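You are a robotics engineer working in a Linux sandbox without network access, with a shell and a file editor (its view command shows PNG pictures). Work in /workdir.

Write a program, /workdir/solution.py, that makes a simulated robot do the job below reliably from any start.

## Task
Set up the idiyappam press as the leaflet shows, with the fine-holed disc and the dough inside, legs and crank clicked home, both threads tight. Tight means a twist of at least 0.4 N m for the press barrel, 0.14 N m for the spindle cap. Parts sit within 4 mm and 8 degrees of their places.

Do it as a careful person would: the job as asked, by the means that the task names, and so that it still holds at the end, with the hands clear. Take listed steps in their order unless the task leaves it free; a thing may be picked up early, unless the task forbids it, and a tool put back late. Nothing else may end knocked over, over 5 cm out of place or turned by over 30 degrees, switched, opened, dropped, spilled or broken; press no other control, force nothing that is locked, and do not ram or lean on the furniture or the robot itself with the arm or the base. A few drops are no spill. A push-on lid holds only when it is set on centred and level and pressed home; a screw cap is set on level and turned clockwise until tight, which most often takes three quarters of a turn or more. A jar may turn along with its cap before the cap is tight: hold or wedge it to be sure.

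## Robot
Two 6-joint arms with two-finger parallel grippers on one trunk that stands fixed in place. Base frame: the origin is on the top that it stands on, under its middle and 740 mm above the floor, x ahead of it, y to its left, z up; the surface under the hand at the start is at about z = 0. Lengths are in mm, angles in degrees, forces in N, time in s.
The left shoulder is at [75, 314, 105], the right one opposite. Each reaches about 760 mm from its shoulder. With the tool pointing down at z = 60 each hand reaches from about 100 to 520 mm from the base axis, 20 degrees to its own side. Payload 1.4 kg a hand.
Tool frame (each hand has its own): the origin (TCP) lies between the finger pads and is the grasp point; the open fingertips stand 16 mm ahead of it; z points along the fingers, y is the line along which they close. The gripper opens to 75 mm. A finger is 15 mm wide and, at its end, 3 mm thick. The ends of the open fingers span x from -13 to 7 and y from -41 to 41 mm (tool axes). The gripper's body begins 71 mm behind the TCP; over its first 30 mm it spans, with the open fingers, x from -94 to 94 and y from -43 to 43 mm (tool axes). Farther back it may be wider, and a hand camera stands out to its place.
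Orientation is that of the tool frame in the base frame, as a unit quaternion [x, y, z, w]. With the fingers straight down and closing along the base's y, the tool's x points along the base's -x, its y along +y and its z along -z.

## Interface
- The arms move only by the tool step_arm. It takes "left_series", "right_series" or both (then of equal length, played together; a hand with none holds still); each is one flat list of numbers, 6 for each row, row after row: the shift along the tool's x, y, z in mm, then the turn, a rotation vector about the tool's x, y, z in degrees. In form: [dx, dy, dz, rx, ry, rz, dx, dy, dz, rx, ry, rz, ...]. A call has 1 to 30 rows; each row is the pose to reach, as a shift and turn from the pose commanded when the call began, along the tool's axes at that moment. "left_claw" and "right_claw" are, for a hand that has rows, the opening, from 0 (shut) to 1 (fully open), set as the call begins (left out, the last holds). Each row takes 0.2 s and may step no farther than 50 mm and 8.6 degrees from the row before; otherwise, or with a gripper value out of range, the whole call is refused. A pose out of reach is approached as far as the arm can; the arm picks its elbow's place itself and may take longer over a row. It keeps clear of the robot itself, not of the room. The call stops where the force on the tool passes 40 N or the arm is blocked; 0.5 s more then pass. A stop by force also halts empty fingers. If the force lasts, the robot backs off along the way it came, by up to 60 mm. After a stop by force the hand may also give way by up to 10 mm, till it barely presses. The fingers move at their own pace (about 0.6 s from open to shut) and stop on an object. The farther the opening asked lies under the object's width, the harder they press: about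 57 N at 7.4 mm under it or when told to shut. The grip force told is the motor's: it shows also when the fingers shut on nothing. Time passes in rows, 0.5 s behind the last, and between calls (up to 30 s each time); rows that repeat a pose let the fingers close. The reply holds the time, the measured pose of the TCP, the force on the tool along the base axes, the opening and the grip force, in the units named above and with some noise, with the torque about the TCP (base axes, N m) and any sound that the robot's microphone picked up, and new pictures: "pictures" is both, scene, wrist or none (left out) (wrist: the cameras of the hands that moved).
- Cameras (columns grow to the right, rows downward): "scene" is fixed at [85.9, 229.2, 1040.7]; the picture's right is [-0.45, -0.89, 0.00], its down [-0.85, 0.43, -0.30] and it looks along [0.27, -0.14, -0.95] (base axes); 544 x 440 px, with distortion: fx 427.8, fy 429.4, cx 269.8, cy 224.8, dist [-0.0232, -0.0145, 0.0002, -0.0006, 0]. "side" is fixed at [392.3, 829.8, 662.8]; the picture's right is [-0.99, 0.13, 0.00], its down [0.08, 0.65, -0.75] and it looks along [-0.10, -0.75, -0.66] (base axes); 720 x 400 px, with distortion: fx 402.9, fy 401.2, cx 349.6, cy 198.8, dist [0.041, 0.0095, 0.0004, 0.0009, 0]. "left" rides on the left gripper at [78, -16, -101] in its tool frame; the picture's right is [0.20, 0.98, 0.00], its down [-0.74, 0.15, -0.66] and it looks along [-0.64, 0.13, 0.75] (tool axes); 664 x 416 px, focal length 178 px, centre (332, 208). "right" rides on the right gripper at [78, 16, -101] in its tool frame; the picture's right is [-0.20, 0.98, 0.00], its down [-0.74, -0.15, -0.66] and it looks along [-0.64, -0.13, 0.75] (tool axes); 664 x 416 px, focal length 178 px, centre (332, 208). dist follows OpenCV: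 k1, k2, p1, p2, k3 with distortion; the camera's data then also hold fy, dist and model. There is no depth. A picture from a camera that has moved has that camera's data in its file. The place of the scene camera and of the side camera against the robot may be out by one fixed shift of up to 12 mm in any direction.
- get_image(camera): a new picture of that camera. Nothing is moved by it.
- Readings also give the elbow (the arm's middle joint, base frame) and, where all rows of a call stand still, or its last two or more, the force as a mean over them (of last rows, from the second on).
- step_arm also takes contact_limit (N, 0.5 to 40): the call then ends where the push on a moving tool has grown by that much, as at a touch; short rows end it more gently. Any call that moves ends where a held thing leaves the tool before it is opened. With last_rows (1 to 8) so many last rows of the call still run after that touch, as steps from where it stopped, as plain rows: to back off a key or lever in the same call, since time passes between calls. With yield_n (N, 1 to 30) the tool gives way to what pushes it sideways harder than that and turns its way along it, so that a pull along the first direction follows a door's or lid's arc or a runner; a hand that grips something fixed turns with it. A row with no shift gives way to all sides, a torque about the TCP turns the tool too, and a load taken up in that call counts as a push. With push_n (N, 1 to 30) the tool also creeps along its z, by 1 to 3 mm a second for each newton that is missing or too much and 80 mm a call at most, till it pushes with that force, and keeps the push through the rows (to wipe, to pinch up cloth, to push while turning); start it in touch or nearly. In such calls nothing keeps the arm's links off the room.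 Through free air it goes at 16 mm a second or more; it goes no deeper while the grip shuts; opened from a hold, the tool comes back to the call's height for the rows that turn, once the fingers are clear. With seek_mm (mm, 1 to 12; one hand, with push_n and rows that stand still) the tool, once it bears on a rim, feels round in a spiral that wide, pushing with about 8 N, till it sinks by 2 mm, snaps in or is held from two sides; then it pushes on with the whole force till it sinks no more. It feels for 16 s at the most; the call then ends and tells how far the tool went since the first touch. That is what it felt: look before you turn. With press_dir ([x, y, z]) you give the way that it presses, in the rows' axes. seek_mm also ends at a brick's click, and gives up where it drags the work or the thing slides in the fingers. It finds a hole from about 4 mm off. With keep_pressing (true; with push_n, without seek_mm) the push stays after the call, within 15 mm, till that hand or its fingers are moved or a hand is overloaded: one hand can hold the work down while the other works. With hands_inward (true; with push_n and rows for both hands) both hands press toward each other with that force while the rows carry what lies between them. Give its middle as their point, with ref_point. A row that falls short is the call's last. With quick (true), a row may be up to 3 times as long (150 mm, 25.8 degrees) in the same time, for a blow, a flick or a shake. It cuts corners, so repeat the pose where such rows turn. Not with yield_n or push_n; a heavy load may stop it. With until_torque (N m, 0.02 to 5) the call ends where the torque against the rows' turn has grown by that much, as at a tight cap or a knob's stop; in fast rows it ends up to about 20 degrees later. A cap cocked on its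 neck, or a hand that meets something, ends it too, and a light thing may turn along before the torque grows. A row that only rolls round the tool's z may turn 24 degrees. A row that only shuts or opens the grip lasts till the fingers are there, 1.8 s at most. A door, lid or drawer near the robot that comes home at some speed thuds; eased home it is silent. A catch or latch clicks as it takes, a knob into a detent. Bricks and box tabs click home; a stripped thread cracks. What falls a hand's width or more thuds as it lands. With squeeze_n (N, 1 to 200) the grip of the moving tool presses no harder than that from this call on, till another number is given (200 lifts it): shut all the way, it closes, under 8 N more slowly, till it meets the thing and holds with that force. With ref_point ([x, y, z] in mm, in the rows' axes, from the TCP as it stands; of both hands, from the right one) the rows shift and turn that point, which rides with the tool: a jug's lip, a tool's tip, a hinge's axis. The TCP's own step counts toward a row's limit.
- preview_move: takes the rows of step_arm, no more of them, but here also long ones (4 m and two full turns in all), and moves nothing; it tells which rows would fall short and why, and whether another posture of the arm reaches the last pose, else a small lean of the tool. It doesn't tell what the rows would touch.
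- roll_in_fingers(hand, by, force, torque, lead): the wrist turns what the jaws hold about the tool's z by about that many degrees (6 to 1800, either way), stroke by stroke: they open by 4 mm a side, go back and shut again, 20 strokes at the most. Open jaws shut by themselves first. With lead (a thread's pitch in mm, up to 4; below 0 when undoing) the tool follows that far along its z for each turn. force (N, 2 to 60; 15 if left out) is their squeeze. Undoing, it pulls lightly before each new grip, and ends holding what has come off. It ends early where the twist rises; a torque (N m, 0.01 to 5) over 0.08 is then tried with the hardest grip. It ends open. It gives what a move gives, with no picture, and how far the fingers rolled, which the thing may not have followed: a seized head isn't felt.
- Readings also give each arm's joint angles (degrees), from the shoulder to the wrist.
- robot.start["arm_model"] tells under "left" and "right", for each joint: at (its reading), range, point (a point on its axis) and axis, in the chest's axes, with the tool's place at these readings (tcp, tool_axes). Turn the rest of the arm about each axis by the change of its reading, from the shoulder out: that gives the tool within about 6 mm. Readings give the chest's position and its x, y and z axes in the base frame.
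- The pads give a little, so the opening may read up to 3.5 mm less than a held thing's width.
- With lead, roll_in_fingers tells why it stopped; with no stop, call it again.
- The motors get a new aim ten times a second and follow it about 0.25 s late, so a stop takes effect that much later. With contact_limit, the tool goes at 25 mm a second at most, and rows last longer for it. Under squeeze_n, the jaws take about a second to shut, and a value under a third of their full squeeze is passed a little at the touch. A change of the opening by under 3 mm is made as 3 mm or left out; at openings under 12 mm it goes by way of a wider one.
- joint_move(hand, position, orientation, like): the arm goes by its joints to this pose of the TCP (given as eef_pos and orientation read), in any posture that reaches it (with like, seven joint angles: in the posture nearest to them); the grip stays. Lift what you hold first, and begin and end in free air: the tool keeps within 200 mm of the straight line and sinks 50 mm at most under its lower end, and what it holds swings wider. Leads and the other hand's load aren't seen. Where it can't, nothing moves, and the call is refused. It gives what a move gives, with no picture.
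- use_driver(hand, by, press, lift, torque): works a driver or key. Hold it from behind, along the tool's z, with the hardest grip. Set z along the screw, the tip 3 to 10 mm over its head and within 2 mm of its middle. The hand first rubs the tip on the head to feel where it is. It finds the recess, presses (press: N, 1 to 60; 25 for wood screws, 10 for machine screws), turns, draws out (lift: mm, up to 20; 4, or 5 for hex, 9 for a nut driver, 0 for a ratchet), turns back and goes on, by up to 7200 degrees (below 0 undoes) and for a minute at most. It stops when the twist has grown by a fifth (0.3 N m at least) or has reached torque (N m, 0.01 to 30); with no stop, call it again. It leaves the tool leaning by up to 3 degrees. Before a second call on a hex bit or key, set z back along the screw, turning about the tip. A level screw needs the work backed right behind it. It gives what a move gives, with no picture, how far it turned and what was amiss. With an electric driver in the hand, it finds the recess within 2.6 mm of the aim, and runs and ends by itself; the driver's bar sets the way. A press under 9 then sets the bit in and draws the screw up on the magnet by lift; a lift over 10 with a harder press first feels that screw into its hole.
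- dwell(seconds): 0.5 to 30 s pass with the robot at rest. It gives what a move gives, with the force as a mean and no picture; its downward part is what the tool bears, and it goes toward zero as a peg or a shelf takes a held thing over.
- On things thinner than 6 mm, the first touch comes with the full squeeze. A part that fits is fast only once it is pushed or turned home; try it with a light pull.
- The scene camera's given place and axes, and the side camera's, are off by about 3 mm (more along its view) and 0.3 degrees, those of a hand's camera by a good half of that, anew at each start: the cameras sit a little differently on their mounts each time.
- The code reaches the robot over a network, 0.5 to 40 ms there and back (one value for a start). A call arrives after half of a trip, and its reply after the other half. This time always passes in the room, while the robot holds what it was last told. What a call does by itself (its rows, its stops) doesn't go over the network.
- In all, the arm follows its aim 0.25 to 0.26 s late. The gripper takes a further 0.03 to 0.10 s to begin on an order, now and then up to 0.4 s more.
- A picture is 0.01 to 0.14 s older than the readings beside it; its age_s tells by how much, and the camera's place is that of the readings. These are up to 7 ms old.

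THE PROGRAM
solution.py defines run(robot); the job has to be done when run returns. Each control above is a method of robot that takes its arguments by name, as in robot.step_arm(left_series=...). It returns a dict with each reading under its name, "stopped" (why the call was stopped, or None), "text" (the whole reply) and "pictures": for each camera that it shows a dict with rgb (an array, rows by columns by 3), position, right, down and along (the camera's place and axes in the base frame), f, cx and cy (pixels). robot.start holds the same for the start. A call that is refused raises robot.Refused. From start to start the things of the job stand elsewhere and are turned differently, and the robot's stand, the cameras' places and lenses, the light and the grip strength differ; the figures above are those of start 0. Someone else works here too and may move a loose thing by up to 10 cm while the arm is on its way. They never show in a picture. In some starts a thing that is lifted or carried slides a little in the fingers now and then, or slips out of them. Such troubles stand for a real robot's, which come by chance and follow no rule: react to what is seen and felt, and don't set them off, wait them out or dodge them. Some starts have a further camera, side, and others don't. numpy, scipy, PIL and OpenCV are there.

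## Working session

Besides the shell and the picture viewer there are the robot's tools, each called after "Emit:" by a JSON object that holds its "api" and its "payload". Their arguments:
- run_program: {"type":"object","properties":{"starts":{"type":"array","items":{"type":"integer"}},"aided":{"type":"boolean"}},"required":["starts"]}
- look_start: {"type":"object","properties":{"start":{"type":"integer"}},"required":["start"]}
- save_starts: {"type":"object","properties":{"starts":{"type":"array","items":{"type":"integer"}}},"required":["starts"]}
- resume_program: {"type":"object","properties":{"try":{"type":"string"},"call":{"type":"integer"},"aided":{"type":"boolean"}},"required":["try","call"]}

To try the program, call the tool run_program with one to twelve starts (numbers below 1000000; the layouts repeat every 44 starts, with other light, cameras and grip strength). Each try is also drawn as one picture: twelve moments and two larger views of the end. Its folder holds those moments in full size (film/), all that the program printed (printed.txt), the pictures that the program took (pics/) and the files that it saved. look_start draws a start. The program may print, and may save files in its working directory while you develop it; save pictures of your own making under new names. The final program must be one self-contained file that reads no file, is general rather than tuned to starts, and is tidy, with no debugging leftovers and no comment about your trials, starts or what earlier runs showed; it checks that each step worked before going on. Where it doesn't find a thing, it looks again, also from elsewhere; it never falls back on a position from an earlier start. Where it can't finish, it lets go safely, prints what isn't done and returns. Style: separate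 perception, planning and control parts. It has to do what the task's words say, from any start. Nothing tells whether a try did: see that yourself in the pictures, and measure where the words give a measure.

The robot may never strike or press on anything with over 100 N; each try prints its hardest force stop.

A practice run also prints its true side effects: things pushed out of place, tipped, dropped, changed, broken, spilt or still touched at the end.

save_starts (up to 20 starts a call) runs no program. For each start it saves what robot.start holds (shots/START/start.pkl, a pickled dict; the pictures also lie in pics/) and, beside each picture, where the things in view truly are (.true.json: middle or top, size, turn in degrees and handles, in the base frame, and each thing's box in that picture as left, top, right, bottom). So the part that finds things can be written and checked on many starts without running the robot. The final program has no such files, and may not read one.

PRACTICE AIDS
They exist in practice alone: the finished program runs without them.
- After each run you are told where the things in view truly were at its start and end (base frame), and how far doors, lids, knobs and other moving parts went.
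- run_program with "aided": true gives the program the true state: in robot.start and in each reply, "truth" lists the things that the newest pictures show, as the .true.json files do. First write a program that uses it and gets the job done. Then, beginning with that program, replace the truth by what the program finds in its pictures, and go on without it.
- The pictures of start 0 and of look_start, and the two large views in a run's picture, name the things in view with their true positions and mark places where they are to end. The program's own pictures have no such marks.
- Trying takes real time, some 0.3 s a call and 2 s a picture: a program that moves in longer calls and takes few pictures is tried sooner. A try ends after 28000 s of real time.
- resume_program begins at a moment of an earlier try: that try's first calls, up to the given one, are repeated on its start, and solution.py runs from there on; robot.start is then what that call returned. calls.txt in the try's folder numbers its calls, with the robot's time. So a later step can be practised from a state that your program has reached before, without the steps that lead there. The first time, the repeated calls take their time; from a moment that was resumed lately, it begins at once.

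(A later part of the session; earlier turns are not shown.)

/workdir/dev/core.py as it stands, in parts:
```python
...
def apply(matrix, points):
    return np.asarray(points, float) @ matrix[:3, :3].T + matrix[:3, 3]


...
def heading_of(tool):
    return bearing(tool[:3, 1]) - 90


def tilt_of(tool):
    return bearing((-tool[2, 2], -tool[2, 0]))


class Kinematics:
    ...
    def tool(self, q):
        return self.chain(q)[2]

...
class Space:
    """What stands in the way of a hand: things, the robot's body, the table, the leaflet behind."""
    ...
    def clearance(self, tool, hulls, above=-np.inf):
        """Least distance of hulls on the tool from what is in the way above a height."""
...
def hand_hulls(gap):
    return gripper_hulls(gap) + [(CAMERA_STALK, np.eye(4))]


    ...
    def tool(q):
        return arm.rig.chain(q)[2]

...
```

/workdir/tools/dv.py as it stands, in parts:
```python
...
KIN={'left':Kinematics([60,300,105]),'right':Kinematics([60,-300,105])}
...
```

```bash
cd /workdir; cat src/s60_plan.py src/s70_control.py; cat solution.py; cat tools/build.py
```

```text
# ======================================================================================
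# Planning: reach, free space and routes
# ======================================================================================

def tool_at(point, heading, tilt):
    """The pose of the tool that has its tip at a point."""
    turn = tool_turn(heading, tilt)
    return pose(point - turn @ TIP, turn)


def radial(arm, point):
    return bearing(point - arm.kinematics.base)


def margin(arm, tool):
    return arm.kinematics.margin(arm.motors(tool))


def least_tilt(arm, spots, start=0.0, spare=3.0):
    """The least tilt at which the tip reaches all these points with their headings, or None."""
    for tilt in np.arange(start, 66, 2.0):
        if all(margin(arm, tool_at(point, heading, tilt)) > spare for point, heading in spots):
            return tilt
    return None


def column(centre, radius, height):
    return np.array([polar(radius, angle, z) + (*centre, 0)
                     for angle in range(0, 360, 15) for z in np.arange(0, height, 20)])


ROBOT_BODY = np.vstack([column((60, 300), 55, 180), column((60, -300), 55, 180),
                        column((-30, 0), 60, 500)])


class Space:
    """What stands in the way of a hand: things, the robot's body, the table, the leaflet behind."""

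    BACK_SLOPE = 0.6

    def __init__(self, things, back, floor=0.0):
        self.points = np.vstack([ROBOT_BODY] + [thing.skin() for thing in things])
        self.back, self.floor = back, floor

    def clearance(self, tool, hulls, above=-np.inf):
        """Least distance of hulls on the tool from what is in the way above a height."""
        points = self.points[(norm(self.points - tool[:3, 3]) < 230) & (self.points[:, 2] > above)]
        least = 100.0
        for hull, frame in hulls:
            frame = tool @ frame
            x, _, z = apply(frame, hull.corners).T
            least = min(least, (self.back + self.BACK_SLOPE * z - x).min())
            if self.floor > above:
                least = min(least, z.min() - self.floor)
            near = points[norm(points - apply(frame, hull.centre)) < hull.radius + least]
            if len(near):
                least = min(least, hull.distance(apply(inverse(frame), near)).min())
        return least


def hand_hulls(gap):
    return gripper_hulls(gap) + [(CAMERA_STALK, np.eye(4))]


def raised(arm, q, height, back):
    """Motor angles with the tip at a height at the least, and drawn back toward the arm's foot."""
    tool = arm.rig.chain(q)[2]
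    point = apply(tool, TIP)
    point[2] = max(point[2], height)
    point -= polar(back, radial(arm, point))
    tilt = least_tilt(arm, [(point, heading_of(tool))], tilt_of(tool), 1.0)
    return None if tilt is None else arm.motors(tool_at(point, heading_of(tool), tilt))


def route(arm, space, hulls, start, end):
    """Corners of a short way through the joints that keeps clear, the more so the farther out."""
    def tool(q):
        return arm.rig.chain(q)[2]

    ends = [(tool(q)[:3, 3], space.clearance(tool(q), hulls)) for q in (start, end)]

    def lack(corners):
        worst = 0.0
        for a, b in zip(corners, corners[1:]):
            for share in np.linspace(0, 1, 2 + int(abs(b - a).max() / 2.5))[1:]:
                here = tool(a + (b - a) * share)
                need = min(32.0, *(room + 0.25 * norm(here[:3, 3] - at) for at, room in ends))
                worst = max(worst, need - space.clearance(here, hulls))
                if worst > best[0]:
                    return worst
        return worst

    ways = [[start, end]]
    for height, back in itertools.product(range(100, 380, 40), (0, 110)):
        first, last = raised(arm, start, height, 0), raised(arm, end, height, back)
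        ways += [[start, *vias, end] for vias in ([first], [last], [first, last])
                 if all(via is not None for via in vias)]
    best = np.inf, None
    for corners in sorted(ways, key=lambda way: norm(np.diff(way, axis=0)).sum()):
        best = min(best, (lack(corners), corners), key=lambda entry: entry[0])
        if best[0] < 2.0:
            break
    return best[1][1:]


def rest_pose(arm):
    heading = -80.0 * arm.sign
    return tool_at(arm.kinematics.base * (1, 1, 0) + polar(230, heading, 225), heading, 16)


def survey_poses(arm, space, board, count=10):
    """Poses from which a hand sees the board and the trays, with its joints as varied as can be."""
    options = []
    for x, y, swing, (z, lean) in itertools.product((-60, 0, 60), range(-330, 331, 55), (-50, 0, 50),
                                                    ((165, 0), (230, 0), (165, 28))):
        target = np.array([board[0] + x, board[1] + y, z])
        heading = radial(arm, target) + swing
        point = target - polar(0.45 * z + 2 * lean, heading)
        if norm((point - arm.kinematics.base)[:2]) > 210 and abs(heading) < 85:
            tilt = least_tilt(arm, [(point, heading)], lean, 5.0)
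            tool = tool_at(point, heading, tilt or 0.0)
            if (tilt is not None and tilt < 31 and arm.motors(tool)[2] > -52
                    and space.clearance(tool, hand_hulls(75)) > 28):
                options.append(tool)
    angles = np.array([arm.motors(tool) for tool in options]) * (1, 1, 0.7, 2, 1.5, 0.5)
    chosen = [min(range(len(options)), key=lambda i: norm(options[i][:2, 3] - board[:2] + (70, 0)))]
    while len(chosen) < count:
        chosen.append(norm(angles[:, None] - angles[chosen]).min(1).argmax())
    return [options[i] for i in sorted(chosen, key=lambda i: arm.sign * angles[i, 0])]


HOVER = 45.0               # over a part before it is taken
ABOVE_ENTRY = 15.0         # over the press before a part goes in
STROKE = 96.0              # of the hand as it screws


@dataclass(frozen=True)
class Grasp:
    """Which arm takes an upright part, and how."""

    arm: object
    kind: str
    heading: float
    tilt: float
    side: int = 1

    def tool(self, foot, turned=0.0):
        """The tool's pose when the part's foot is at a place and the part is turned by an angle."""
        how, heading = HANDLING[self.kind], self.heading + turned
        point = foot + polar(self.side * how.offset, heading + 90, how.height)
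        return (turn_about(point, polar(-self.side * how.flare, heading))
                @ tool_at(point, heading, self.tilt))


def effort(arm, space, tool, gap, rise, push=0.0):
    """How awkward it is to come down by a height to a pose and to push there; inf if impossible."""
    low, high = arm.motors(tool), arm.motors(shifted(tool, rise * UP))
    lead = arm.lead(low, TIP, -push * UP)
    spare = min(arm.kinematics.margin(q) for q in (low, high, low + lead))
    if spare < 2.5:
        return np.inf
    fingertips = apply(tool, TIP)[2] - TIP_DEPTH
    room = min(space.clearance(shifted(tool, height * UP), hand_hulls(gap), fingertips + 1)
               for height in np.linspace(0, rise, 3))
    if room < 2:
        return np.inf
    return (2 * max(0, 12 - room) + 0.08 * abs(low[5]) + 0.4 * max(0, -40 - low[2])
            + max(0, 6 - spare) + 2 * max(0, abs(lead).max() - 15))


def headings(arm, place):
    return radial(arm, place) + np.arange(-90, 91, 15)


def obstacles(bench, part):
    """What the hand must miss as it takes a part: all else, and what juts out of the part."""
    space = Space(bench.without(part), bench.extent(0)[1, 0])
    if part.kind == "crank":
        space.points = np.vstack([space.points, apply(part.pose, part.shape.solids[0].skin)])
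    return space


def lift_of(bench, part):
    """How far a part has to be lifted straight up to be free."""
    inside = norm((part.place - bench.board.place)[:2]) < 80
    return max(HOVER, inside * (HANDLING[part.kind].entry + ABOVE_ENTRY - part.place[2]))


def plan_transfer(arms, bench, part, goal):
    """The best grasp for taking a part to a goal, and the angle that it is turned by on the way."""
    how, space, lift = HANDLING[part.kind], obstacles(bench, part), lift_of(bench, part)
    foot = goal[:3, 3] * (1, 1, 0) + how.let_go * UP
    rise, period = how.entry + ABOVE_ENTRY - how.let_go, part.shape.period
    best = np.inf, None, None
    for tilt, arm, side in itertools.product(range(4, 60, 3), arms, (1, -1)[:1 + bool(how.offset)]):
        if tilt >= best[0]:
            break

        @functools.cache
        def placing(heading):
            tool = Grasp(arm, part.kind, heading, tilt, side).tool(foot)
            return effort(arm, space, tool, how.parting, rise, how.push)

        for heading in headings(arm, part.place):
            grasp = Grasp(arm, part.kind, heading, tilt, side)
            cost = tilt + effort(arm, space, grasp.tool(part.place), how.opening, lift)
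            if cost >= best[0]:
                continue
            ends = []
            if period:
                turn = yaw_of(goal) - yaw_of(part.pose)
                ends += [(wrap(heading + turn + k), 0) for k in np.arange(0, 360, period)]
            if part.kind != "bracket":
                ends += [(end, 10 * bool(period)) for end in headings(arm, foot)]
            for end, penalty in ends:
                if cost + penalty + placing(end) < best[0]:
                    best = cost + penalty + placing(end), grasp, wrap(end - heading)
    if best[1] is None:
        raise Setback(f"no arm can bring the {part.kind} to its place")
    return best[1:]


def plan_regrip(arms, bench, part, push, stroke=0.0):
    """The best grasp for pushing a part of the press, or for turning it by a stroke."""
    how, space = HANDLING[part.kind], obstacles(bench, part)
    best = np.inf, None
    for tilt, arm in itertools.product(range(4, 60, 3), arms):
        if tilt >= best[0]:
            break
        for heading in headings(arm, part.place) + stroke / 2:
            grasp = Grasp(arm, part.kind, heading, tilt)
            cost = tilt + max(effort(arm, space, grasp.tool(part.place, turned), how.opening, rise, push)
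                              for turned, rise in ((0, 25), (-stroke / 2, 0), (-stroke - 12, 0)))
            best = min(best, (cost, grasp), key=lambda entry: entry[0])
    if best[1] is None:
        raise Setback(f"no arm can get hold of the {part.kind}")
    return best[1]
# ======================================================================================
# Control
# ======================================================================================

class Stopped(Exception):
    """A move ended before its last row."""


class Arm:
    """One arm: the aim given to its motors, their readings, and the true pose of its tool."""

    OPENING = 75.0
    STIFFNESS = np.radians([80.0, 80.0, 80.0, 10.0, 10.0, 10.0])    # N m for each degree of lag
    FRICTION = np.array([0.17, 0.55, 0.42, 0.38, 0.28, 0.3])        # degrees of lag lost to friction

    def __init__(self, body, name):
        self.body, self.name = body, name
        self.sign = 1 if name == "right" else -1
        self.kinematics = Kinematics((60, -300 * self.sign, 105))
        start = body.robot.start
        self.read(start)
        self.aim = self.joints.copy()
        self.rig = Rig(inverse(self.kinematics.tool(self.joints)) @ camera_pose(start["pictures"][name]),
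                       self.kinematics)
        self.held, self.grip, self.load = None, None, 0.0
        self.learnt = np.zeros((2, 6))     # further lag met in each way of each joint

    def read(self, reply):
        """Takes in a reply; the joint angles are sharpened by the reading of the tool's pose."""
        def value(key):
            return np.array(reply[f"{self.name}_{key}"], float)

        angles = value("joint angles")[[0, 1, 3, 4, 5, 6]] - (0, 0, 90, 0, 90, 0)
        angles *= (self.sign, 1, 1, 1, self.sign, self.sign)
        tool = self.kinematics.tool(angles)
        miss = np.r_[value("eef_pos") - tool[:3, 3],
                     rotvec(Rotation.from_quat(value("orientation")).as_matrix() @ tool[:3, :3].T)]
        weight = np.repeat([0.4, 0.8], 3)
        rows = self.kinematics.jacobian(angles, tool[:3, 3]) * weight[:, None]
        self.joints = angles + np.linalg.solve(rows.T @ rows + np.eye(6), rows.T @ (miss * weight))
        self.gap, self.force, self.torque = float(value("finger_gap")), value("contact_force"), value("torque")

    def drag(self):
        """The way in which each motor pulls its link, from -1 to 1."""
        return np.tanh((self.aim - self.joints - self.lead(self.joints)) / 0.1)

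    def links(self):
        """Joint angles as the links stand, before the rig's constant errors."""
        return self.joints + self.rig.bend(self.joints, self.drag(), self.load)

    @property
    def tool(self):
        return self.rig.chain(self.links())[2]

    def motors(self, tool):
        """Motor angles that bring the tool to a true pose."""
        q = self.kinematics.joints(inverse(self.rig.foot()) @ tool) - self.rig.errors[:6]
        return q - self.rig.bend(q, 0.0, self.load)

    def rows(self, aims):
        back = inverse(self.kinematics.tool(self.aim))
        steps = [back @ self.kinematics.tool(q) for q in aims]
        return [float(x) for step in steps for x in (*step[:3, 3], *rotvec(step))]

    def play(self, aims, gap=None, **options):
        """Sends the motors through a list of aims."""
        if gap is not None:
            options[f"{self.name}_claw"] = float(np.clip(gap / self.OPENING, 0, 1))
        for first in range(0, len(aims), 30):
            part = aims[first:first + 30]
            options[f"{self.name}_series"] = self.rows(part)
            reply = self.body.call("step_arm", **options)
            self.aim = np.array(part[-1])
            if reply["stopped"] or "out of reach" in reply["text"]:
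                self.aim = self.joints.copy()
                raise Stopped(reply["stopped"] or "out of reach")
        return reply

    def anchor(self):
        """In free air, makes the robot's aim and the one kept here the same."""
        tool = self.kinematics.tool(self.aim)
        self.body.call("joint_move", hand=self.name, position=tool[:3, 3].tolist(),
                       orientation=Rotation.from_matrix(tool[:3, :3]).as_quat().tolist())

    def between(self, start, end, speed):
        """Aims from one to another, straight in the joints, no farther apart than speed (mm)."""
        tools = [self.kinematics.tool(start + (end - start) * share) for share in np.linspace(0, 1, 9)]
        steps = [inverse(a) @ b for a, b in zip(tools, tools[1:])]
        count = 8 * max(max(norm(step[:3, 3]) / speed, norm(rotvec(step)) / min(speed / 4, 7.5))
                        for step in steps)
        count = max(int(np.ceil(count)), 1)
        return [start + (end - start) * (i + 1) / count for i in range(count)]

    def follow(self, corners, speed=35.0, rest=1, **options):
        """Moves through a list of motor angles."""
        aims = [self.aim]
        for corner in corners:
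            aims += self.between(aims[-1], corner, speed)
        return self.play(aims[1:] + aims[-1:] * rest, **options)

    def lead(self, q, point=(0, 0, 0), force=(0, 0, 0), torque=(0, 0, 0)):
        """By how much the aim must lead the motors to bear the load and to exert a wrench."""
        points, axes, tool = self.rig.chain(q)
        weight = self.kinematics.gravity(q, self.load) - self.kinematics.gravity(q)
        push = np.cross(axes, apply(tool, point) - points) @ force / 1000
        return (push + axes @ torque - weight) / self.STIFFNESS

    def aim_for(self, tool, *wrench):
        q = self.motors(tool)
        return q + self.lead(q, *wrench)

    def go(self, tools, speed=35.0, **options):
        """Moves through a list of true poses."""
        self.learnt[:] = 0
        return self.follow([self.aim_for(tool) for tool in tools], speed, **options)

    def approach(self, tool, point=(0, 0, 0), speed=10.0, **options):
        """A short move to a true pose that allows for friction; a point of the tool is exact.

        The wrist joints jerk when they start, so small errors of theirs are left to the arm.
        """
        change = self.motors(tool) - self.motors(self.tool)
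        spot = apply(self.kinematics.tool(self.joints), point)
        jacobian = self.kinematics.jacobian(self.joints, spot)[:3]
        left = change[3:] * (abs(change[3:]) < 0.6)
        change += np.r_[np.linalg.solve(jacobian[:, :3], jacobian[:, 3:] @ left), -left]
        moving = np.r_[norm(jacobian.T[:3]) * abs(change[:3]) > 0.3, change[3:] != 0]
        way = np.sign(change)
        goal = self.joints + change + self.rig.PLAY * (way - self.drag())
        side = (way > 0).astype(int), np.arange(6)
        aim = goal + self.lead(goal) + way * self.FRICTION + self.learnt[side]
        reply = self.follow([np.where(moving, aim, self.aim)], speed, **options)
        self.learnt[side] = (self.learnt[side] + 0.7 * moving * (goal - self.joints)).clip(-0.7, 0.7)
        return reply

    def exert(self, tool, point, force=(0, 0, 0), torque=(0, 0, 0), speed=12.0, **options):
        """Aims at a true pose with a lead that exerts a force at a point of the tool, and a torque."""
        return self.follow([self.aim_for(tool, point, force, torque)], speed, **options)

    def view(self):
        picture = self.body.robot.get_image(camera=self.name)["pictures"][self.name]
        return View(picture, self.rig, self.links(), gripper_hulls(self.gap, grown=2))


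class Body:
    """The robot: both arms and the fixed cameras."""

    def __init__(self, robot):
        self.robot = robot
        self.arms = {name: Arm(self, name) for name in ("left", "right")}

    def call(self, control, **arguments):
        reply = getattr(self.robot, control)(**arguments)
        for arm in self.arms.values():
            arm.read(reply)
        return reply
import sys; sys.path.insert(0,'/workdir/tools')
from dv import *
def run(robot):
    b=Body(robot);L,R=b.arms.values();high=Space([],480,125);out=[];t0=time.time()
    for a in (L,R):
        a.aim=a.motors(shifted(a.tool,(0,0,15)));a.anchor()
        a.follow(route(a,high,hand_hulls(75),a.aim,a.motors(rest_pose(a))),45)
    r=robot.get_image(camera='scene');p=r['pictures']['scene'];v=View(p,Rig(camera_pose(p)))
    out.append(dict(pic=p,h='scene',truth=r['truth']))
    v.rig.learn_table([v],grid(WORK_AREA,20.));board=standing([v],'board',WORK_AREA,0,[],2)[0][1]
    for a in (L,R):
        for T in survey_poses(a,board.place):
            a.follow(route(a,high,hand_hulls(75),a.aim,a.motors(T)),45,rest=2)
            r=robot.get_image(camera=a.name)
            out.append(dict(pic=r['pictures'][a.name],h=a.name,links=a.links(),gap=a.gap,rig=a.rig,truth=r['truth']))
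        a.follow(route(a,high,hand_hulls(75),a.aim,a.motors(rest_pose(a))),45)
    pickle.dump(out,open('survey.pkl','wb'));print(len(out),round(time.time()-t0),round(time.process_time()))
import glob,sys
src='\n\n'.join(open(f).read() for f in sorted(glob.glob('/workdir/src/s*.py')))
open('/workdir/dev/core.py','w').write(src)
if len(sys.argv)>1:
    extra='' if sys.argv[1]=='final' else ''.join('\n\n'+open(f).read() for f in sys.argv[1:])
    open('/workdir/solution.py','w').write(src+extra)
```

```bash
cd /workdir; cat dev/lab.py; cat tools/dv.py tools/truth.py; cat tmp/pl.py
```

```text
"""experiment helpers (aided)"""
import sys; sys.path.insert(0,'/workdir/tools')
from dv import *
CAL={0:{'right':[-0.65,.01,-.27,2.45,-1.97,-2.3,-2.38,.3,.54,-.18,-.11,-.04,8.69,-.43,-3.26,-.26,-.66,0],'left':[-.05,.14,-.12,-3.44,-1.17,-1.39,-.85,.76,4.94,.06,-.1,-.08,-14.47,-1.16,.67,-.11,-.71,0]}}
def say(*a):
    with open('out.txt','a') as f: print(*[np.round(x,2) if isinstance(x,(float,np.ndarray)) else x for x in a],file=f)
class Lab(Body):
    def __init__(s,robot,start=0):
        class Fake: pass
        f=Fake();f.start=pickle.load(open(f'/workdir/shots/{start}/start.pkl','rb'))
        Body.__init__(s,f);s.robot=robot;s.log=[];s.n=0;s.pics=[]
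        for a in s.arms.values(): a.read(robot.start);a.aim=a.joints.copy()
        for h,a in s.arms.items(): a.rig.errors[:]=CAL[start][h]
        s.L,s.R=s.arms['left'],s.arms['right']
    def call(s,control,**kw):
        r=Body.call(s,control,**kw);s.n+=1
        s.log.append((control,{k:v for k,v in kw.items() if 'series' not in k},{k:v for k,v in r.items() if k!='pictures'},{h:(a.aim.copy(),a.joints.copy()) for h,a in s.arms.items()}))
        ex=[l for l in r['text'].split('\n') if not l.startswith(('left_','right_','chest','clock')) and 'joints allow' not in l]
        if ex or r['stopped']: say('   >',s.n,r['stopped'],ex)
        return r
    def save(s): pickle.dump(s.log,open('log.pkl','wb'));pickle.dump(s.pics,open('pics.pkl','wb'))
    def park(s,a): a.follow([a.motors(pose([250,-420*a.sign,200],tool_turn(-32*a.sign,20)))])
    def begin(s):
        for a in s.arms.values():
            a.aim=a.motors(shifted(a.tool,(0,0,15)));a.anchor();s.park(a)
    def truth(s,cam='scene'):
        s.n+=1;return s.robot.get_image(camera=cam)['truth']
def heading(a,p): return bearing(np.array(p)-a.kinematics.base)
def find(T,name): return [t for t in from_truth(T) if name in t.name]
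def tstate(b,name,cam='scene'):
    say('  truth',name,[(t['centre'],t['yaw'],t['tilt'],t['foot_top_z']) for t in b.truth(cam) if name in t['name']])
def come(a,T,point=(0,0,0),drops=(30,14,7,3,0),log=True):
    for i,d in enumerate(drops):
        G=shifted(T,(0,0,d))
        if i==0: a.go([G])
        else: a.approach(G,point)
        if log: say('  come',d,apply(a.tool,point)-apply(G,point),rotvec(a.tool[:3,:3]@G[:3,:3].T),a.aim-a.joints)
def claw(a,gap,n=4,**kw):
    a.play([a.aim]*n,gap=gap,**kw);say('  claw',gap,a.gap)
def rise(a,dz,speed=15):
    T=a.tool;a.go([shifted(T,(0,0,dz*k/3)) for k in (1,2,3)],speed)

TIP=np.array([-1,0,10.])
def griptool(p,hd,tilt): 
    R=tool_turn(hd,tilt);return pose(np.array(p)-R@TIP,R)
def shot(b,a,tag):
    r=b.robot.get_image(camera=a.name);b.n+=1
    b.pics.append(dict(pic=r['pictures'][a.name],h=a.name,links=a.links(),gap=a.gap,tag=tag,truth=r.get('truth'),rig=a.rig,arms={h:(x.links(),x.gap) for h,x in b.arms.items()}))
def pick(b,a,th,local,hd,tilt,gap,lift=100,squeeze=200,over=80):
    G=griptool(apply(th.pose,local),hd,tilt);say('PICK',th.name,b.n)
    a.follow([a.motors(shifted(G,(0,0,max(over,lift)))),a.motors(shifted(G,(0,0,over)))],gap=gap)
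    come(a,G,TIP,drops=(45,20,8,0),log=False);say('  at',apply(a.tool,TIP)-apply(G,TIP));shot(b,a,'pre '+th.kind)
    claw(a,0,n=8,squeeze_n=squeeze);grip=inverse(a.tool)@th.pose;a.load=MASS[th.kind]
    rise(a,lift);weigh(a);shot(b,a,'held '+th.kind);tstate(b,th.name,a.name);say('  expect',(a.tool@grip)[:3,3],lean_of(a.tool@grip))
    return grip
def lower(b,a,P,tip,depths,forces):
    g=apply(P,tip)
    for d in depths:
        a.approach(shifted(P,(0,0,d)),tip);say('  low',d,apply(a.tool,tip)-g,a.force)
    for F in forces:
        z=apply(a.tool,tip)[2]-g[2]
        a.exert(shifted(P,(0,0,max(z-1,0))),tip,(0,0,-F),rest=2);say('  F',F,apply(a.tool,tip)-g,rotvec(a.tool[:3,:3]@P[:3,:3].T),a.force)

MASS=dict(leg=.1,dish=.06,bracket=.4,disc=.05,barrel=.3,dough=.07,piston=.1,cap=.25,crank=.06)
def weigh(a):
    q=a.aim.copy();L=[]
    for s in (1,-1):
        a.follow([q+s*np.array([0,-3,3,3,0,0]),q],8);L.append(a.aim-a.joints)
    K=a.kinematics;u=-(K.gravity(q,1)-K.gravity(q))/a.STIFFNESS
    say('  weigh',np.mean(L,0)[1:4]/u[1:4],(L[1]-L[0])/2)
def drop(a,gap): a.load=0;claw(a,gap)
def twist(a,axis):
    """vertical torque and force that the lags exert about a point"""
    points,axes,tool=a.rig.chain(a.joints);J=np.c_[np.cross(axes,axis-points)/1000,axes]
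    w=np.linalg.solve(J,(a.aim-a.joints-a.lead(a.joints))*a.STIFFNESS);return w
def screw(b,a,c,tilt,name,gap,F=6,half=35,strokes=8,step=10,limit=1.5):
    z=apply(a.tool,TIP)[2];h0=heading(a,c);hd=bearing(a.tool[:3,2])
    for k in range(strokes):
        while hd>h0-half:
            hd-=step;z=apply(a.tool,TIP)[2]
            a.exert(griptool([c[0],c[1],z],hd,tilt),TIP,(0,0,-F),speed=20,rest=1)
            p=apply(a.tool,TIP);w=twist(a,p);say('  s',k,round(hd-h0),round(bearing(a.tool[:3,2])-hd,1),p-c,(a.aim-a.joints)[3:],a.force,a.torque)
            if a.torque[2]>limit: tstate(b,name,a.name);return
        a.exert(a.tool,TIP);drop(a,gap);tstate(b,name,a.name);tstate(b,'board')
        z=apply(a.tool,TIP)[2];hs=np.linspace(hd,h0+half,6)[1:];hd=h0+half
        a.go([griptool([c[0],c[1],z],h,tilt) for h in hs]);G=griptool([c[0],c[1],z],hd,tilt)
        a.approach(G,TIP);a.approach(G,TIP);say('  regrip',apply(a.tool,TIP)-c);claw(a,0)
def screw(b,a,c,tilt,name,gap,z0,F=5,half=40,strokes=8,step=16,limit=.3,pitch=2,final=(),squeeze=200):
    h0=heading(a,c);tilt=mintilt(a,[([c[0],c[1],z0+d],h0+s*half) for d,s in ((25,1),(0,-1))]);say("tilt",tilt)
    for k in range(strokes):
        hd=h0+half;z=z0-k*2*half/360*pitch;G=griptool([c[0],c[1],z],hd,tilt)
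        if k: a.go([griptool([c[0],c[1],z],h,tilt) for h in np.linspace(h0-half,hd,6)[1:]])
        else: a.go([griptool([c[0],c[1],z+70],h0+half,tilt+14),shifted(G,(0,0,22))],gap=gap);a.approach(shifted(G,(0,0,8)),TIP)
        a.approach(G,TIP);a.approach(G,TIP);say('  regrip',apply(a.tool,TIP)-c,b.n);claw(a,0,squeeze_n=squeeze)
        while hd>h0-half+1:
            hd-=step;z=apply(a.tool,TIP)[2]
            a.exert(griptool([c[0],c[1],z],hd,tilt),TIP,(0,0,-F),speed=20,rest=1)
            p=apply(a.tool,TIP);say('  s',k,round(hd-h0),round(bearing(a.tool[:3,2])-hd,1),p-c,(a.aim-a.joints)[3:],a.force,a.torque)
            if a.torque[2]>limit:
                tstate(b,name,a.name);tstate(b,'board')
                for F2,M in final:
                    T=a.tool;hd=bearing(T[:3,2]);a.exert(griptool([c[0],c[1],apply(T,TIP)[2]],hd,tilt),TIP,(0,0,-F2),(0,0,-M),rest=3)
                    say('  M',F2,M,round(bearing(a.tool[:3,2])-h0,1),apply(a.tool,TIP)-c,(a.aim-a.joints)[3:],a.force,a.torque,[t['yaw'] for t in b.truth(a.name) if name in t['name'] or 'board' in t['name'] or 'bracket' in t['name']])
                return
        a.exert(a.tool,TIP);drop(a,gap)
def mintilt(a,pts,t0=15):
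    return next(t for t in range(t0,70) if all(a.kinematics.margin(a.motors(griptool(p,h,t)))>1 for p,h in pts))
def hdg(T): return bearing(T[:3,1])-90
def wring(b,a,c,tilt,name,F,steps,d=2.):
    hd=hdg(a.tool);h0=hd;z=apply(a.tool,TIP)[2]
    for i in range(steps):
        hd-=d;a.exert(griptool([c[0],c[1],min(z,apply(a.tool,TIP)[2]+1)],hd,tilt),TIP,(0,0,-F),rest=2)
        say('  W',F,round(hd-h0,1),round(hdg(a.tool)-h0,1),apply(a.tool,TIP)-c,(a.aim-a.joints)[3:],a.force,a.torque,a.gap,[t['yaw'] for t in b.truth(a.name) if name in t['name'] or 'board' in t['name']])
def carry(b,a,d,local,c,zfoot,gap,squeeze=200,dh=0,yaw=None,up=22):
    h1=heading(a,d.place);h2=heading(a,c)+dh
    tilt=mintilt(a,[(apply(d.pose,local)+[0,0,70],h1),(c+[0,0,zfoot+local[2]+up+4],h2)]);say('tilt',tilt)
    grip=pick(b,a,d,local,h1,tilt,gap,lift=70,over=55,squeeze=squeeze)
    P=upright(c+[0,0,zfoot],yaw_of(d.pose)+h2-h1)@inverse(grip);tip=grip[:3,3]
    side=(d.place-c)*[1,1,0];side=side/norm(side)*110;back=(a.kinematics.base-c)*[1,1,0];side+=back/norm(back)*50
    a.go([shifted(P,side+[0,0,up]),shifted(P,(0,0,up))],25);come(a,P,tip,(up,up-6,up-12,4,4));tstate(b,d.name,a.name);shot(b,a,'over '+d.kind)
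    return P,tip
def leave(b,a,name):
    rise(a,15);T=a.tool;R=tool_turn(hdg(T),180-lean_of(T)+12);a.go([pose(T[:3,3]+[0,0,45],R)]);shot(b,a,'done '+name);tstate(b,name,a.name)
"""dev helpers on top of core"""
import sys,pickle,json,glob,time
sys.path.insert(0,'/workdir/dev');sys.path.insert(0,'/workdir/tools')
from core import *
np.set_printoptions(precision=2,suppress=True,linewidth=200)
NAMES={'round press board':'board','noodle dish':'dish','three-cornered bracket':'bracket','rice dough roll':'dough','brass piston':'piston','press leg':'leg','press barrel':'barrel','spindle cap':'cap','press crank':'crank','dark tray':'tray','fine-holed disc':'disc','slotted disc':'disc','star-holed disc':'disc'}
def from_truth(T):
    out=[]
    for t in T:
        if t['name'] not in NAMES: continue
        k=NAMES[t['name']];P=upright([*t['centre'][:2],t['foot_top_z'][0]],t['yaw'])
        P=P@pose([{'barrel':-21.5,'crank':-27}.get(k,0),-15.5*(k=='bracket'),0])
        th=Thing(k,P);th.name=t['name'];out.append(th)
    return out
def virtual(view,X,half=60,s=6,things=(),others=(),gamma=.7,up=UP):
    c=view.eye;X=np.array(X,float);z=X-c;D=norm(z);z=z/D
    x=np.cross(z,up);x/=norm(x);y=np.cross(z,x)
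    n=int(half*s);g=(np.arange(2*n)-n)/s;u,v=np.meshgrid(g,g)
    im=sample(view.image,view.project(X+u[...,None]*x+v[...,None]*y),cv2.INTER_CUBIC)[:,:,::-1]
    im=np.ascontiguousarray((255*(im.clip(0,255)/255)**gamma).astype(np.uint8))
    for th in things:
        p,_=view.contour(th,[*things,*others],2000);w=apply(th.pose,p)-c
        for a in np.c_[w@x,w@y]/(w@z)[:,None]*D*s+n: cv2.circle(im,(int(round(a[0])),int(round(a[1]))),1 if s>3 else 0,(255,0,255),-1)
    return im
def overlay(view,things,s=1):
    im=cv2.resize(np.ascontiguousarray((255*(view.image[:,:,::-1].clip(0,255)/255)**.7).astype(np.uint8)),None,fx=s,fy=s)
    for th in things:
        p,_=view.contour(th,things,2000)
        for a in (view.project(apply(th.pose,p))+.5)*s-.5: cv2.circle(im,(int(round(a[0])),int(round(a[1]))),0,(255,0,255),-1)
    return im
def sheet(ims,cols,f='/workdir/tmp/a.png'):
    H=max(i.shape[0] for i in ims);W=max(i.shape[1] for i in ims)
    ims=[np.pad(i,((0,H-i.shape[0]),(0,W-i.shape[1]),(0,0))) for i in ims]
    while len(ims)%cols: ims.append(ims[0]*0)
    cv2.imwrite(f,np.vstack([np.hstack(ims[r:r+cols]) for r in range(0,len(ims),cols)]))
def label(im,t): cv2.putText(im,str(t),(4,14),0,.45,(0,0,255));return im
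KIN={'left':Kinematics([60,300,105]),'right':Kinematics([60,-300,105])}
def oldviews(run,lenses,tags=None):
    import kin
    log,pics=pickle.load(open(run+'/log.pkl','rb'));V=[]
    for p in pics:
        h=p['cam']
        if h not in KIN or (tags and p['tag'] not in tags): continue
        st=p['state'];K=KIN[h];T=pose(st[h+'_eef_pos'],Rotation.from_quat(st[h+'_orientation']).as_matrix())
        if h not in lenses: lenses[h]=Rig(inverse(T)@camera_pose(p),K)
        L=lenses[h];q=(K.joints(T)+kin.canon(h,st[h+'_joint angles']))/2
        drag=np.tanh((kin.ik(h,*p['cmd'][h])-q)/.15)
        v=View(p,L,q+L.bend(q,drag));v.own_hulls=gripper_hulls(np.eye(4),st[h+'_finger_gap']);v.h=h;v.tag=p['tag'];V.append(v)
    return V
def survey(s,run='020'):
    D=pickle.load(open(f'/workdir/runs/{run}_start{s}/survey.pkl','rb'));V=[];T=[];rigs={}
    for d in D:
        if d['h']=='scene': v=View(d['pic'],Rig(camera_pose(d['pic'])))
        else:
            if d['h'] not in rigs: rigs[d['h']]=Rig(d['rig'].mount,KIN[d['h']])
            v=View(d['pic'],rigs[d['h']],d['links'],gripper_hulls(d['gap'],2))
        v.h=d['h'];v.gap=d.get('gap');V.append(v)
        for t in d['truth']:
            if not any(o['name']==t['name'] and o['centre']==t['centre'] for o in T): T.append(t)
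    return V,rigs,from_truth(T)
import json,glob,pickle,numpy as np
def things(s):
    out=[]
    for f in sorted(glob.glob(f'/workdir/shots/{s}/pics/*.true.json')):
        for t in json.load(open(f))['things']:
            if not any(o['name']==t['name'] and o['centre']==t['centre'] for o in out): out.append(t)
    return out
import sys; sys.path.insert(0,'/workdir/tools')
from dv import *
import truth
class F: pass
for s in map(int,sys.argv[1:]):
    f=F();f.start=pickle.load(open(f'shots/{s}/start.pkl','rb'));b=Body(f);arms=list(b.arms.values());T=from_truth(truth.things(s))
    B=Bench.__new__(Bench);B.trays=[t for t in T if t.kind=='tray'];B.press=[t for t in T if t.kind=='board'];B.spares=[t for t in T if t.name[:4] in('star','slot')];B.loose=[t for t in T if t not in B.trays+B.press+B.spares]
    out=[];t0=time.time()
    for i,k in enumerate(['leg']*3+['dish','bracket','disc','barrel','dough','piston','cap','crank']):
        c=[t for t in B.loose if t.kind==k]
        if not c: continue
        p=c[0];goal=B.board.pose@pose((LEG_SPOTS[i] if i<3 else 0)+HANDLING[k].home*UP)
        try:
            g,turn=plan_transfer(arms,B,p,goal);out.append(f'{k[:3]} {g.arm.name[0]}{g.tilt}/{g.heading-radial(g.arm,p.place):.0f}/{g.heading+turn-radial(g.arm,goal[:3,3]):.0f}'+('*' if p.shape.period and abs(wrap(yaw_of(p.pose)+turn-yaw_of(goal),p.shape.period))>1 else ''))
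        except Setback as e: out.append(k+' NONE')
        p.pose=goal;B.loose.remove(p);B.press.append(p)
        if k in('barrel','cap','crank'):
            g=plan_regrip(arms,B,p,{'barrel':17,'cap':8,'crank':24}[k],96*(k!='crank'));out.append(f'({g.arm.name[0]}{g.tilt})')
    print(s,B.board.place[:2],*out,round(time.time()-t0))
```

View /workdir/start0/pics/000_scene.png

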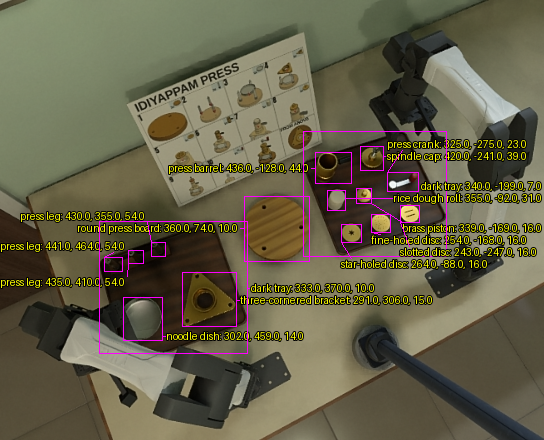

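```bash
cd /workdir; rm -f tmp/cal?.pkl tmp/d?.pkl tmp/d13.pkl tmp/s?.pkl tmp/s13.pkl; ls runs; grep -h '>' runs/*/out.txt | sed 's/^ *> [0-9]* //' | sort | uniq -c | sort -rn | head -20; python - <<'E'
import pickle,sys
sys.path.insert(0,'tools')
import glob
f=sorted(glob.glob('runs/01*/log.pkl'))
for g in f[-3:]:
    L=pickle.load(open(g,'rb'))
    for c in L:
        if 'heard' in c[2]['text']: print(c[2].keys()); print(c[2]['text']); break
E
ls runs/019_start0 runs/019_start0/pics | head -40; df -h /workdir | tail -1; free -m
```

```text
002_start1
003_start0
004_start0
004_start3
005_start0
006_start0
007_start0
008_start0
009_start0
010_start0
011_start0
012_start0
013_start0
014_start0
015_start0
016_start0
017_start0
018_start0
019_start0
020_start0
020_start1
020_start13
020_start2
020_start3
020_start4
020_start5
020_start6
020_start8
020_start9
      9 None ["right hand out of reach, approached as far as the arm can: row 1 (row 1: the arm would meet the robot's body; short by 4.0 mm and 0.0 degrees)"]
      4 None ['heard: snap']
      4 None ["right hand out of reach, approached as far as the arm can: row 1 (row 1: the arm would meet the robot's body; short by 5.0 mm and 0.0 degrees)"]
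      2 None ["right hand out of reach, approached as far as the arm can: row 1 (row 1: the arm would meet the robot's body; short by 3.0 mm and 0.0 degrees)"]
      1 stopped in row 5 (right hand): the arm was blocked; the commanded pose is now the measured one ['stops so far: 1', 'stopped in row 5 (right hand): the arm was blocked; the commanded pose is now the measured one']
      1 None ['right hand out of reach, approached as far as the arm can: row 6 (row 6: joint 4 at its end (1 is at the shoulder); short by 10.0 mm and 0.0 degrees)']
      1 None ['left hand out of reach, approached as far as the arm can: row 10 (row 10: joint 4 at its end (1 is at the shoulder); short by 11.0 mm and 1.0 degrees)']
      1 None ["right hand out of reach, approached as far as the arm can: row 3 (row 3: the arm would meet the robot's body; short by 3.0 mm and 0.0 degrees)"]
      1 None ["right hand out of reach, approached as far as the arm can: row 2 (row 2: the arm would meet the robot's body; short by 3.0 mm and 0.0 degrees)"]
      1 None ["right hand out of reach, approached as far as the arm can: row 1 (row 1: the arm would meet the robot's body; short by 6.0 mm and 0.0 degrees)"]
dict_keys(['stopped', 'text', 'clock', 'left_eef_pos', 'left_orientation', 'left_contact_force', 'left_mean force', 'left_torque', 'left_finger_gap', 'left_grasp_force', 'left_joint angles', 'left_elbow', 'right_eef_pos', 'right_orientation', 'right_contact_force', 'right_mean force', 'right_torque', 'right_finger_gap', 'right_grasp_force', 'right_joint angles', 'right_elbow', "right joints allow a turn about the tool's z of", 'chest position', 'chest axes', 'heard', 'truth'])
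clock: 1026.4
left_eef_pos: [257.7, 413.6, 195.6]
left_orientation: [-0.263, 0.954, 0.038, 0.139]
left_contact_force: [1.3, 0.2, 1.2]
left_mean force: [1.68, 0.01, 0.75]
left_torque: [0.06, 0.0, 0.08]
left_finger_gap: 74.9
left_grasp_force: 0.0
left_joint angles: [-29.8, -13.0, 0.0, 99.2, 77.1, 90.3, 1.0]
left_elbow: [26.0, 280.8, 362.0]
right_eef_pos: [351.6, 78.6, 247.2]
right_orientation: [-0.392, 0.85, 0.153, 0.316]
right_contact_force: [-1.1, -0.1, 17.9]
right_mean force: [-0.86, -0.38, 18.01]
right_torque: [0.06, -0.11, -0.06]
right_finger_gap: 20.5
right_grasp_force: 56.7
right_joint angles: [52.6, 23.8, 0.0, 54.0, 61.2, 91.4, 2.6]
right_elbow: [136.9, -199.9, 347.1]
right joints allow a turn about the tool's z of: [120.0, -120.0]
chest position: [0.0, 0.0, 104.8]
chest axes: [[1.0, 0.0, 0.0003], [0.0, 1.0, 0.0], [-0.0003, 0.0, 1.0]]
heard: snap
runs/019_start0:
calls.txt
film
film.png
log.pkl
out.txt
pics
pics.pkl
printed.txt
solution.py

runs/019_start0/pics:
887_right.json
887_right.png
888_right.json
888_right.png
890_right.json
890_right.png
892_right.json
892_right.png
894_right.json
894_right.png
/dev/vda        252G  2.6G   79G   4% /
               total        used        free      shared  buff/cache   available
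Mem:            3984         327        3640          13         238        3657
Swap:              0           0           0
```

```bash
cd /workdir; grep -l "robot's body" runs/*/out.txt; python - <<'E'
import pickle,sys,glob
sys.path.insert(0,'tools')
from dv import *
for g in sorted(glob.glob('runs/01*/log.pkl')):
    L=pickle.load(open(g,'rb'))
    if not isinstance(L,list): continue
    for c in L:
        if "robot's body" in c[2]['text']:
            q=c[3]['right'][0];T=KIN['right'].tool(q);S=Space([],900)
            print(g[5:8],q,T[:3,3],round(heading_of(T)),round(tilt_of(T)),c[2]['right_finger_gap'],round(S.clearance(T,hand_hulls(60),5),1),apply(T,(78,16,-101)),c[2]['text'][-40:].replace('\n',' '))
E
head -30 runs/019_start0/calls.txt; cat runs/019_start0/printed.txt
```

```text
runs/007_start0/out.txt
1 0.8 s joint_move
2 2.5 s step_arm
3 3.3 s joint_move
4 5.7 s step_arm
5 5.7 s get_image
6 8.0 s step_arm
7 9.0 s step_arm
8 10.1 s step_arm
9 11.2 s step_arm
10 12.2 s step_arm
11 13.7 s step_arm
12 16.2 s step_arm
13 19.6 s step_arm
14 20.5 s step_arm
15 21.4 s step_arm
16 22.4 s step_arm
17 23.5 s step_arm
18 24.4 s step_arm
19 24.5 s get_image
20 25.4 s step_arm
21 26.4 s step_arm
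22 27.3 s step_arm
23 28.6 s step_arm
24 30.0 s step_arm
25 31.3 s step_arm
26 32.6 s step_arm
27 34.0 s step_arm
28 35.3 s step_arm
29 36.6 s step_arm
30 38.0 s step_arm
Traceback (most recent call last):
  File "solution.py", line 5, in run
    try: job(b)
         ~~~^^^
  File "solution.py", line 12, in job
    a.exert(griptool(c+[0,0,237],hd,39),TIP,(0,0,-F),rest=3);say(F,apply(a.tool,TIP)-c,180-lean_of(a.tool),a.force,a.aim-a.joints);tstate(b,'crank',a.name)
    ~~~~~~~^^^^^^^^^^^^^^^^^^^^^^^^^^^^^^^^^^^^^^^^^^^^^^^^^
  File "/workdir/dev/core.py", line 715, in exert
    return self.follow([self.aim_for(tool, point, force, torque)], speed, **options)
           ~~~~~~~~~~~^^^^^^^^^^^^^^^^^^^^^^^^^^^^^^^^^^^^^^^^^^^^^^^^^^^^^^^^^^^^^^
  File "/workdir/dev/core.py", line 676, in follow
    return self.play(aims[1:] + aims[-1:] * rest, **options)
           ~~~~~~~~~^^^^^^^^^^^^^^^^^^^^^^^^^^^^^^^^^^^^^^^^
  File "/workdir/dev/core.py", line 653, in play
    raise Stopped(reply["stopped"] or "out of reach")
core.Stopped: stopped in row 5 (right hand): the arm was blocked; the commanded pose is now the measured one
```

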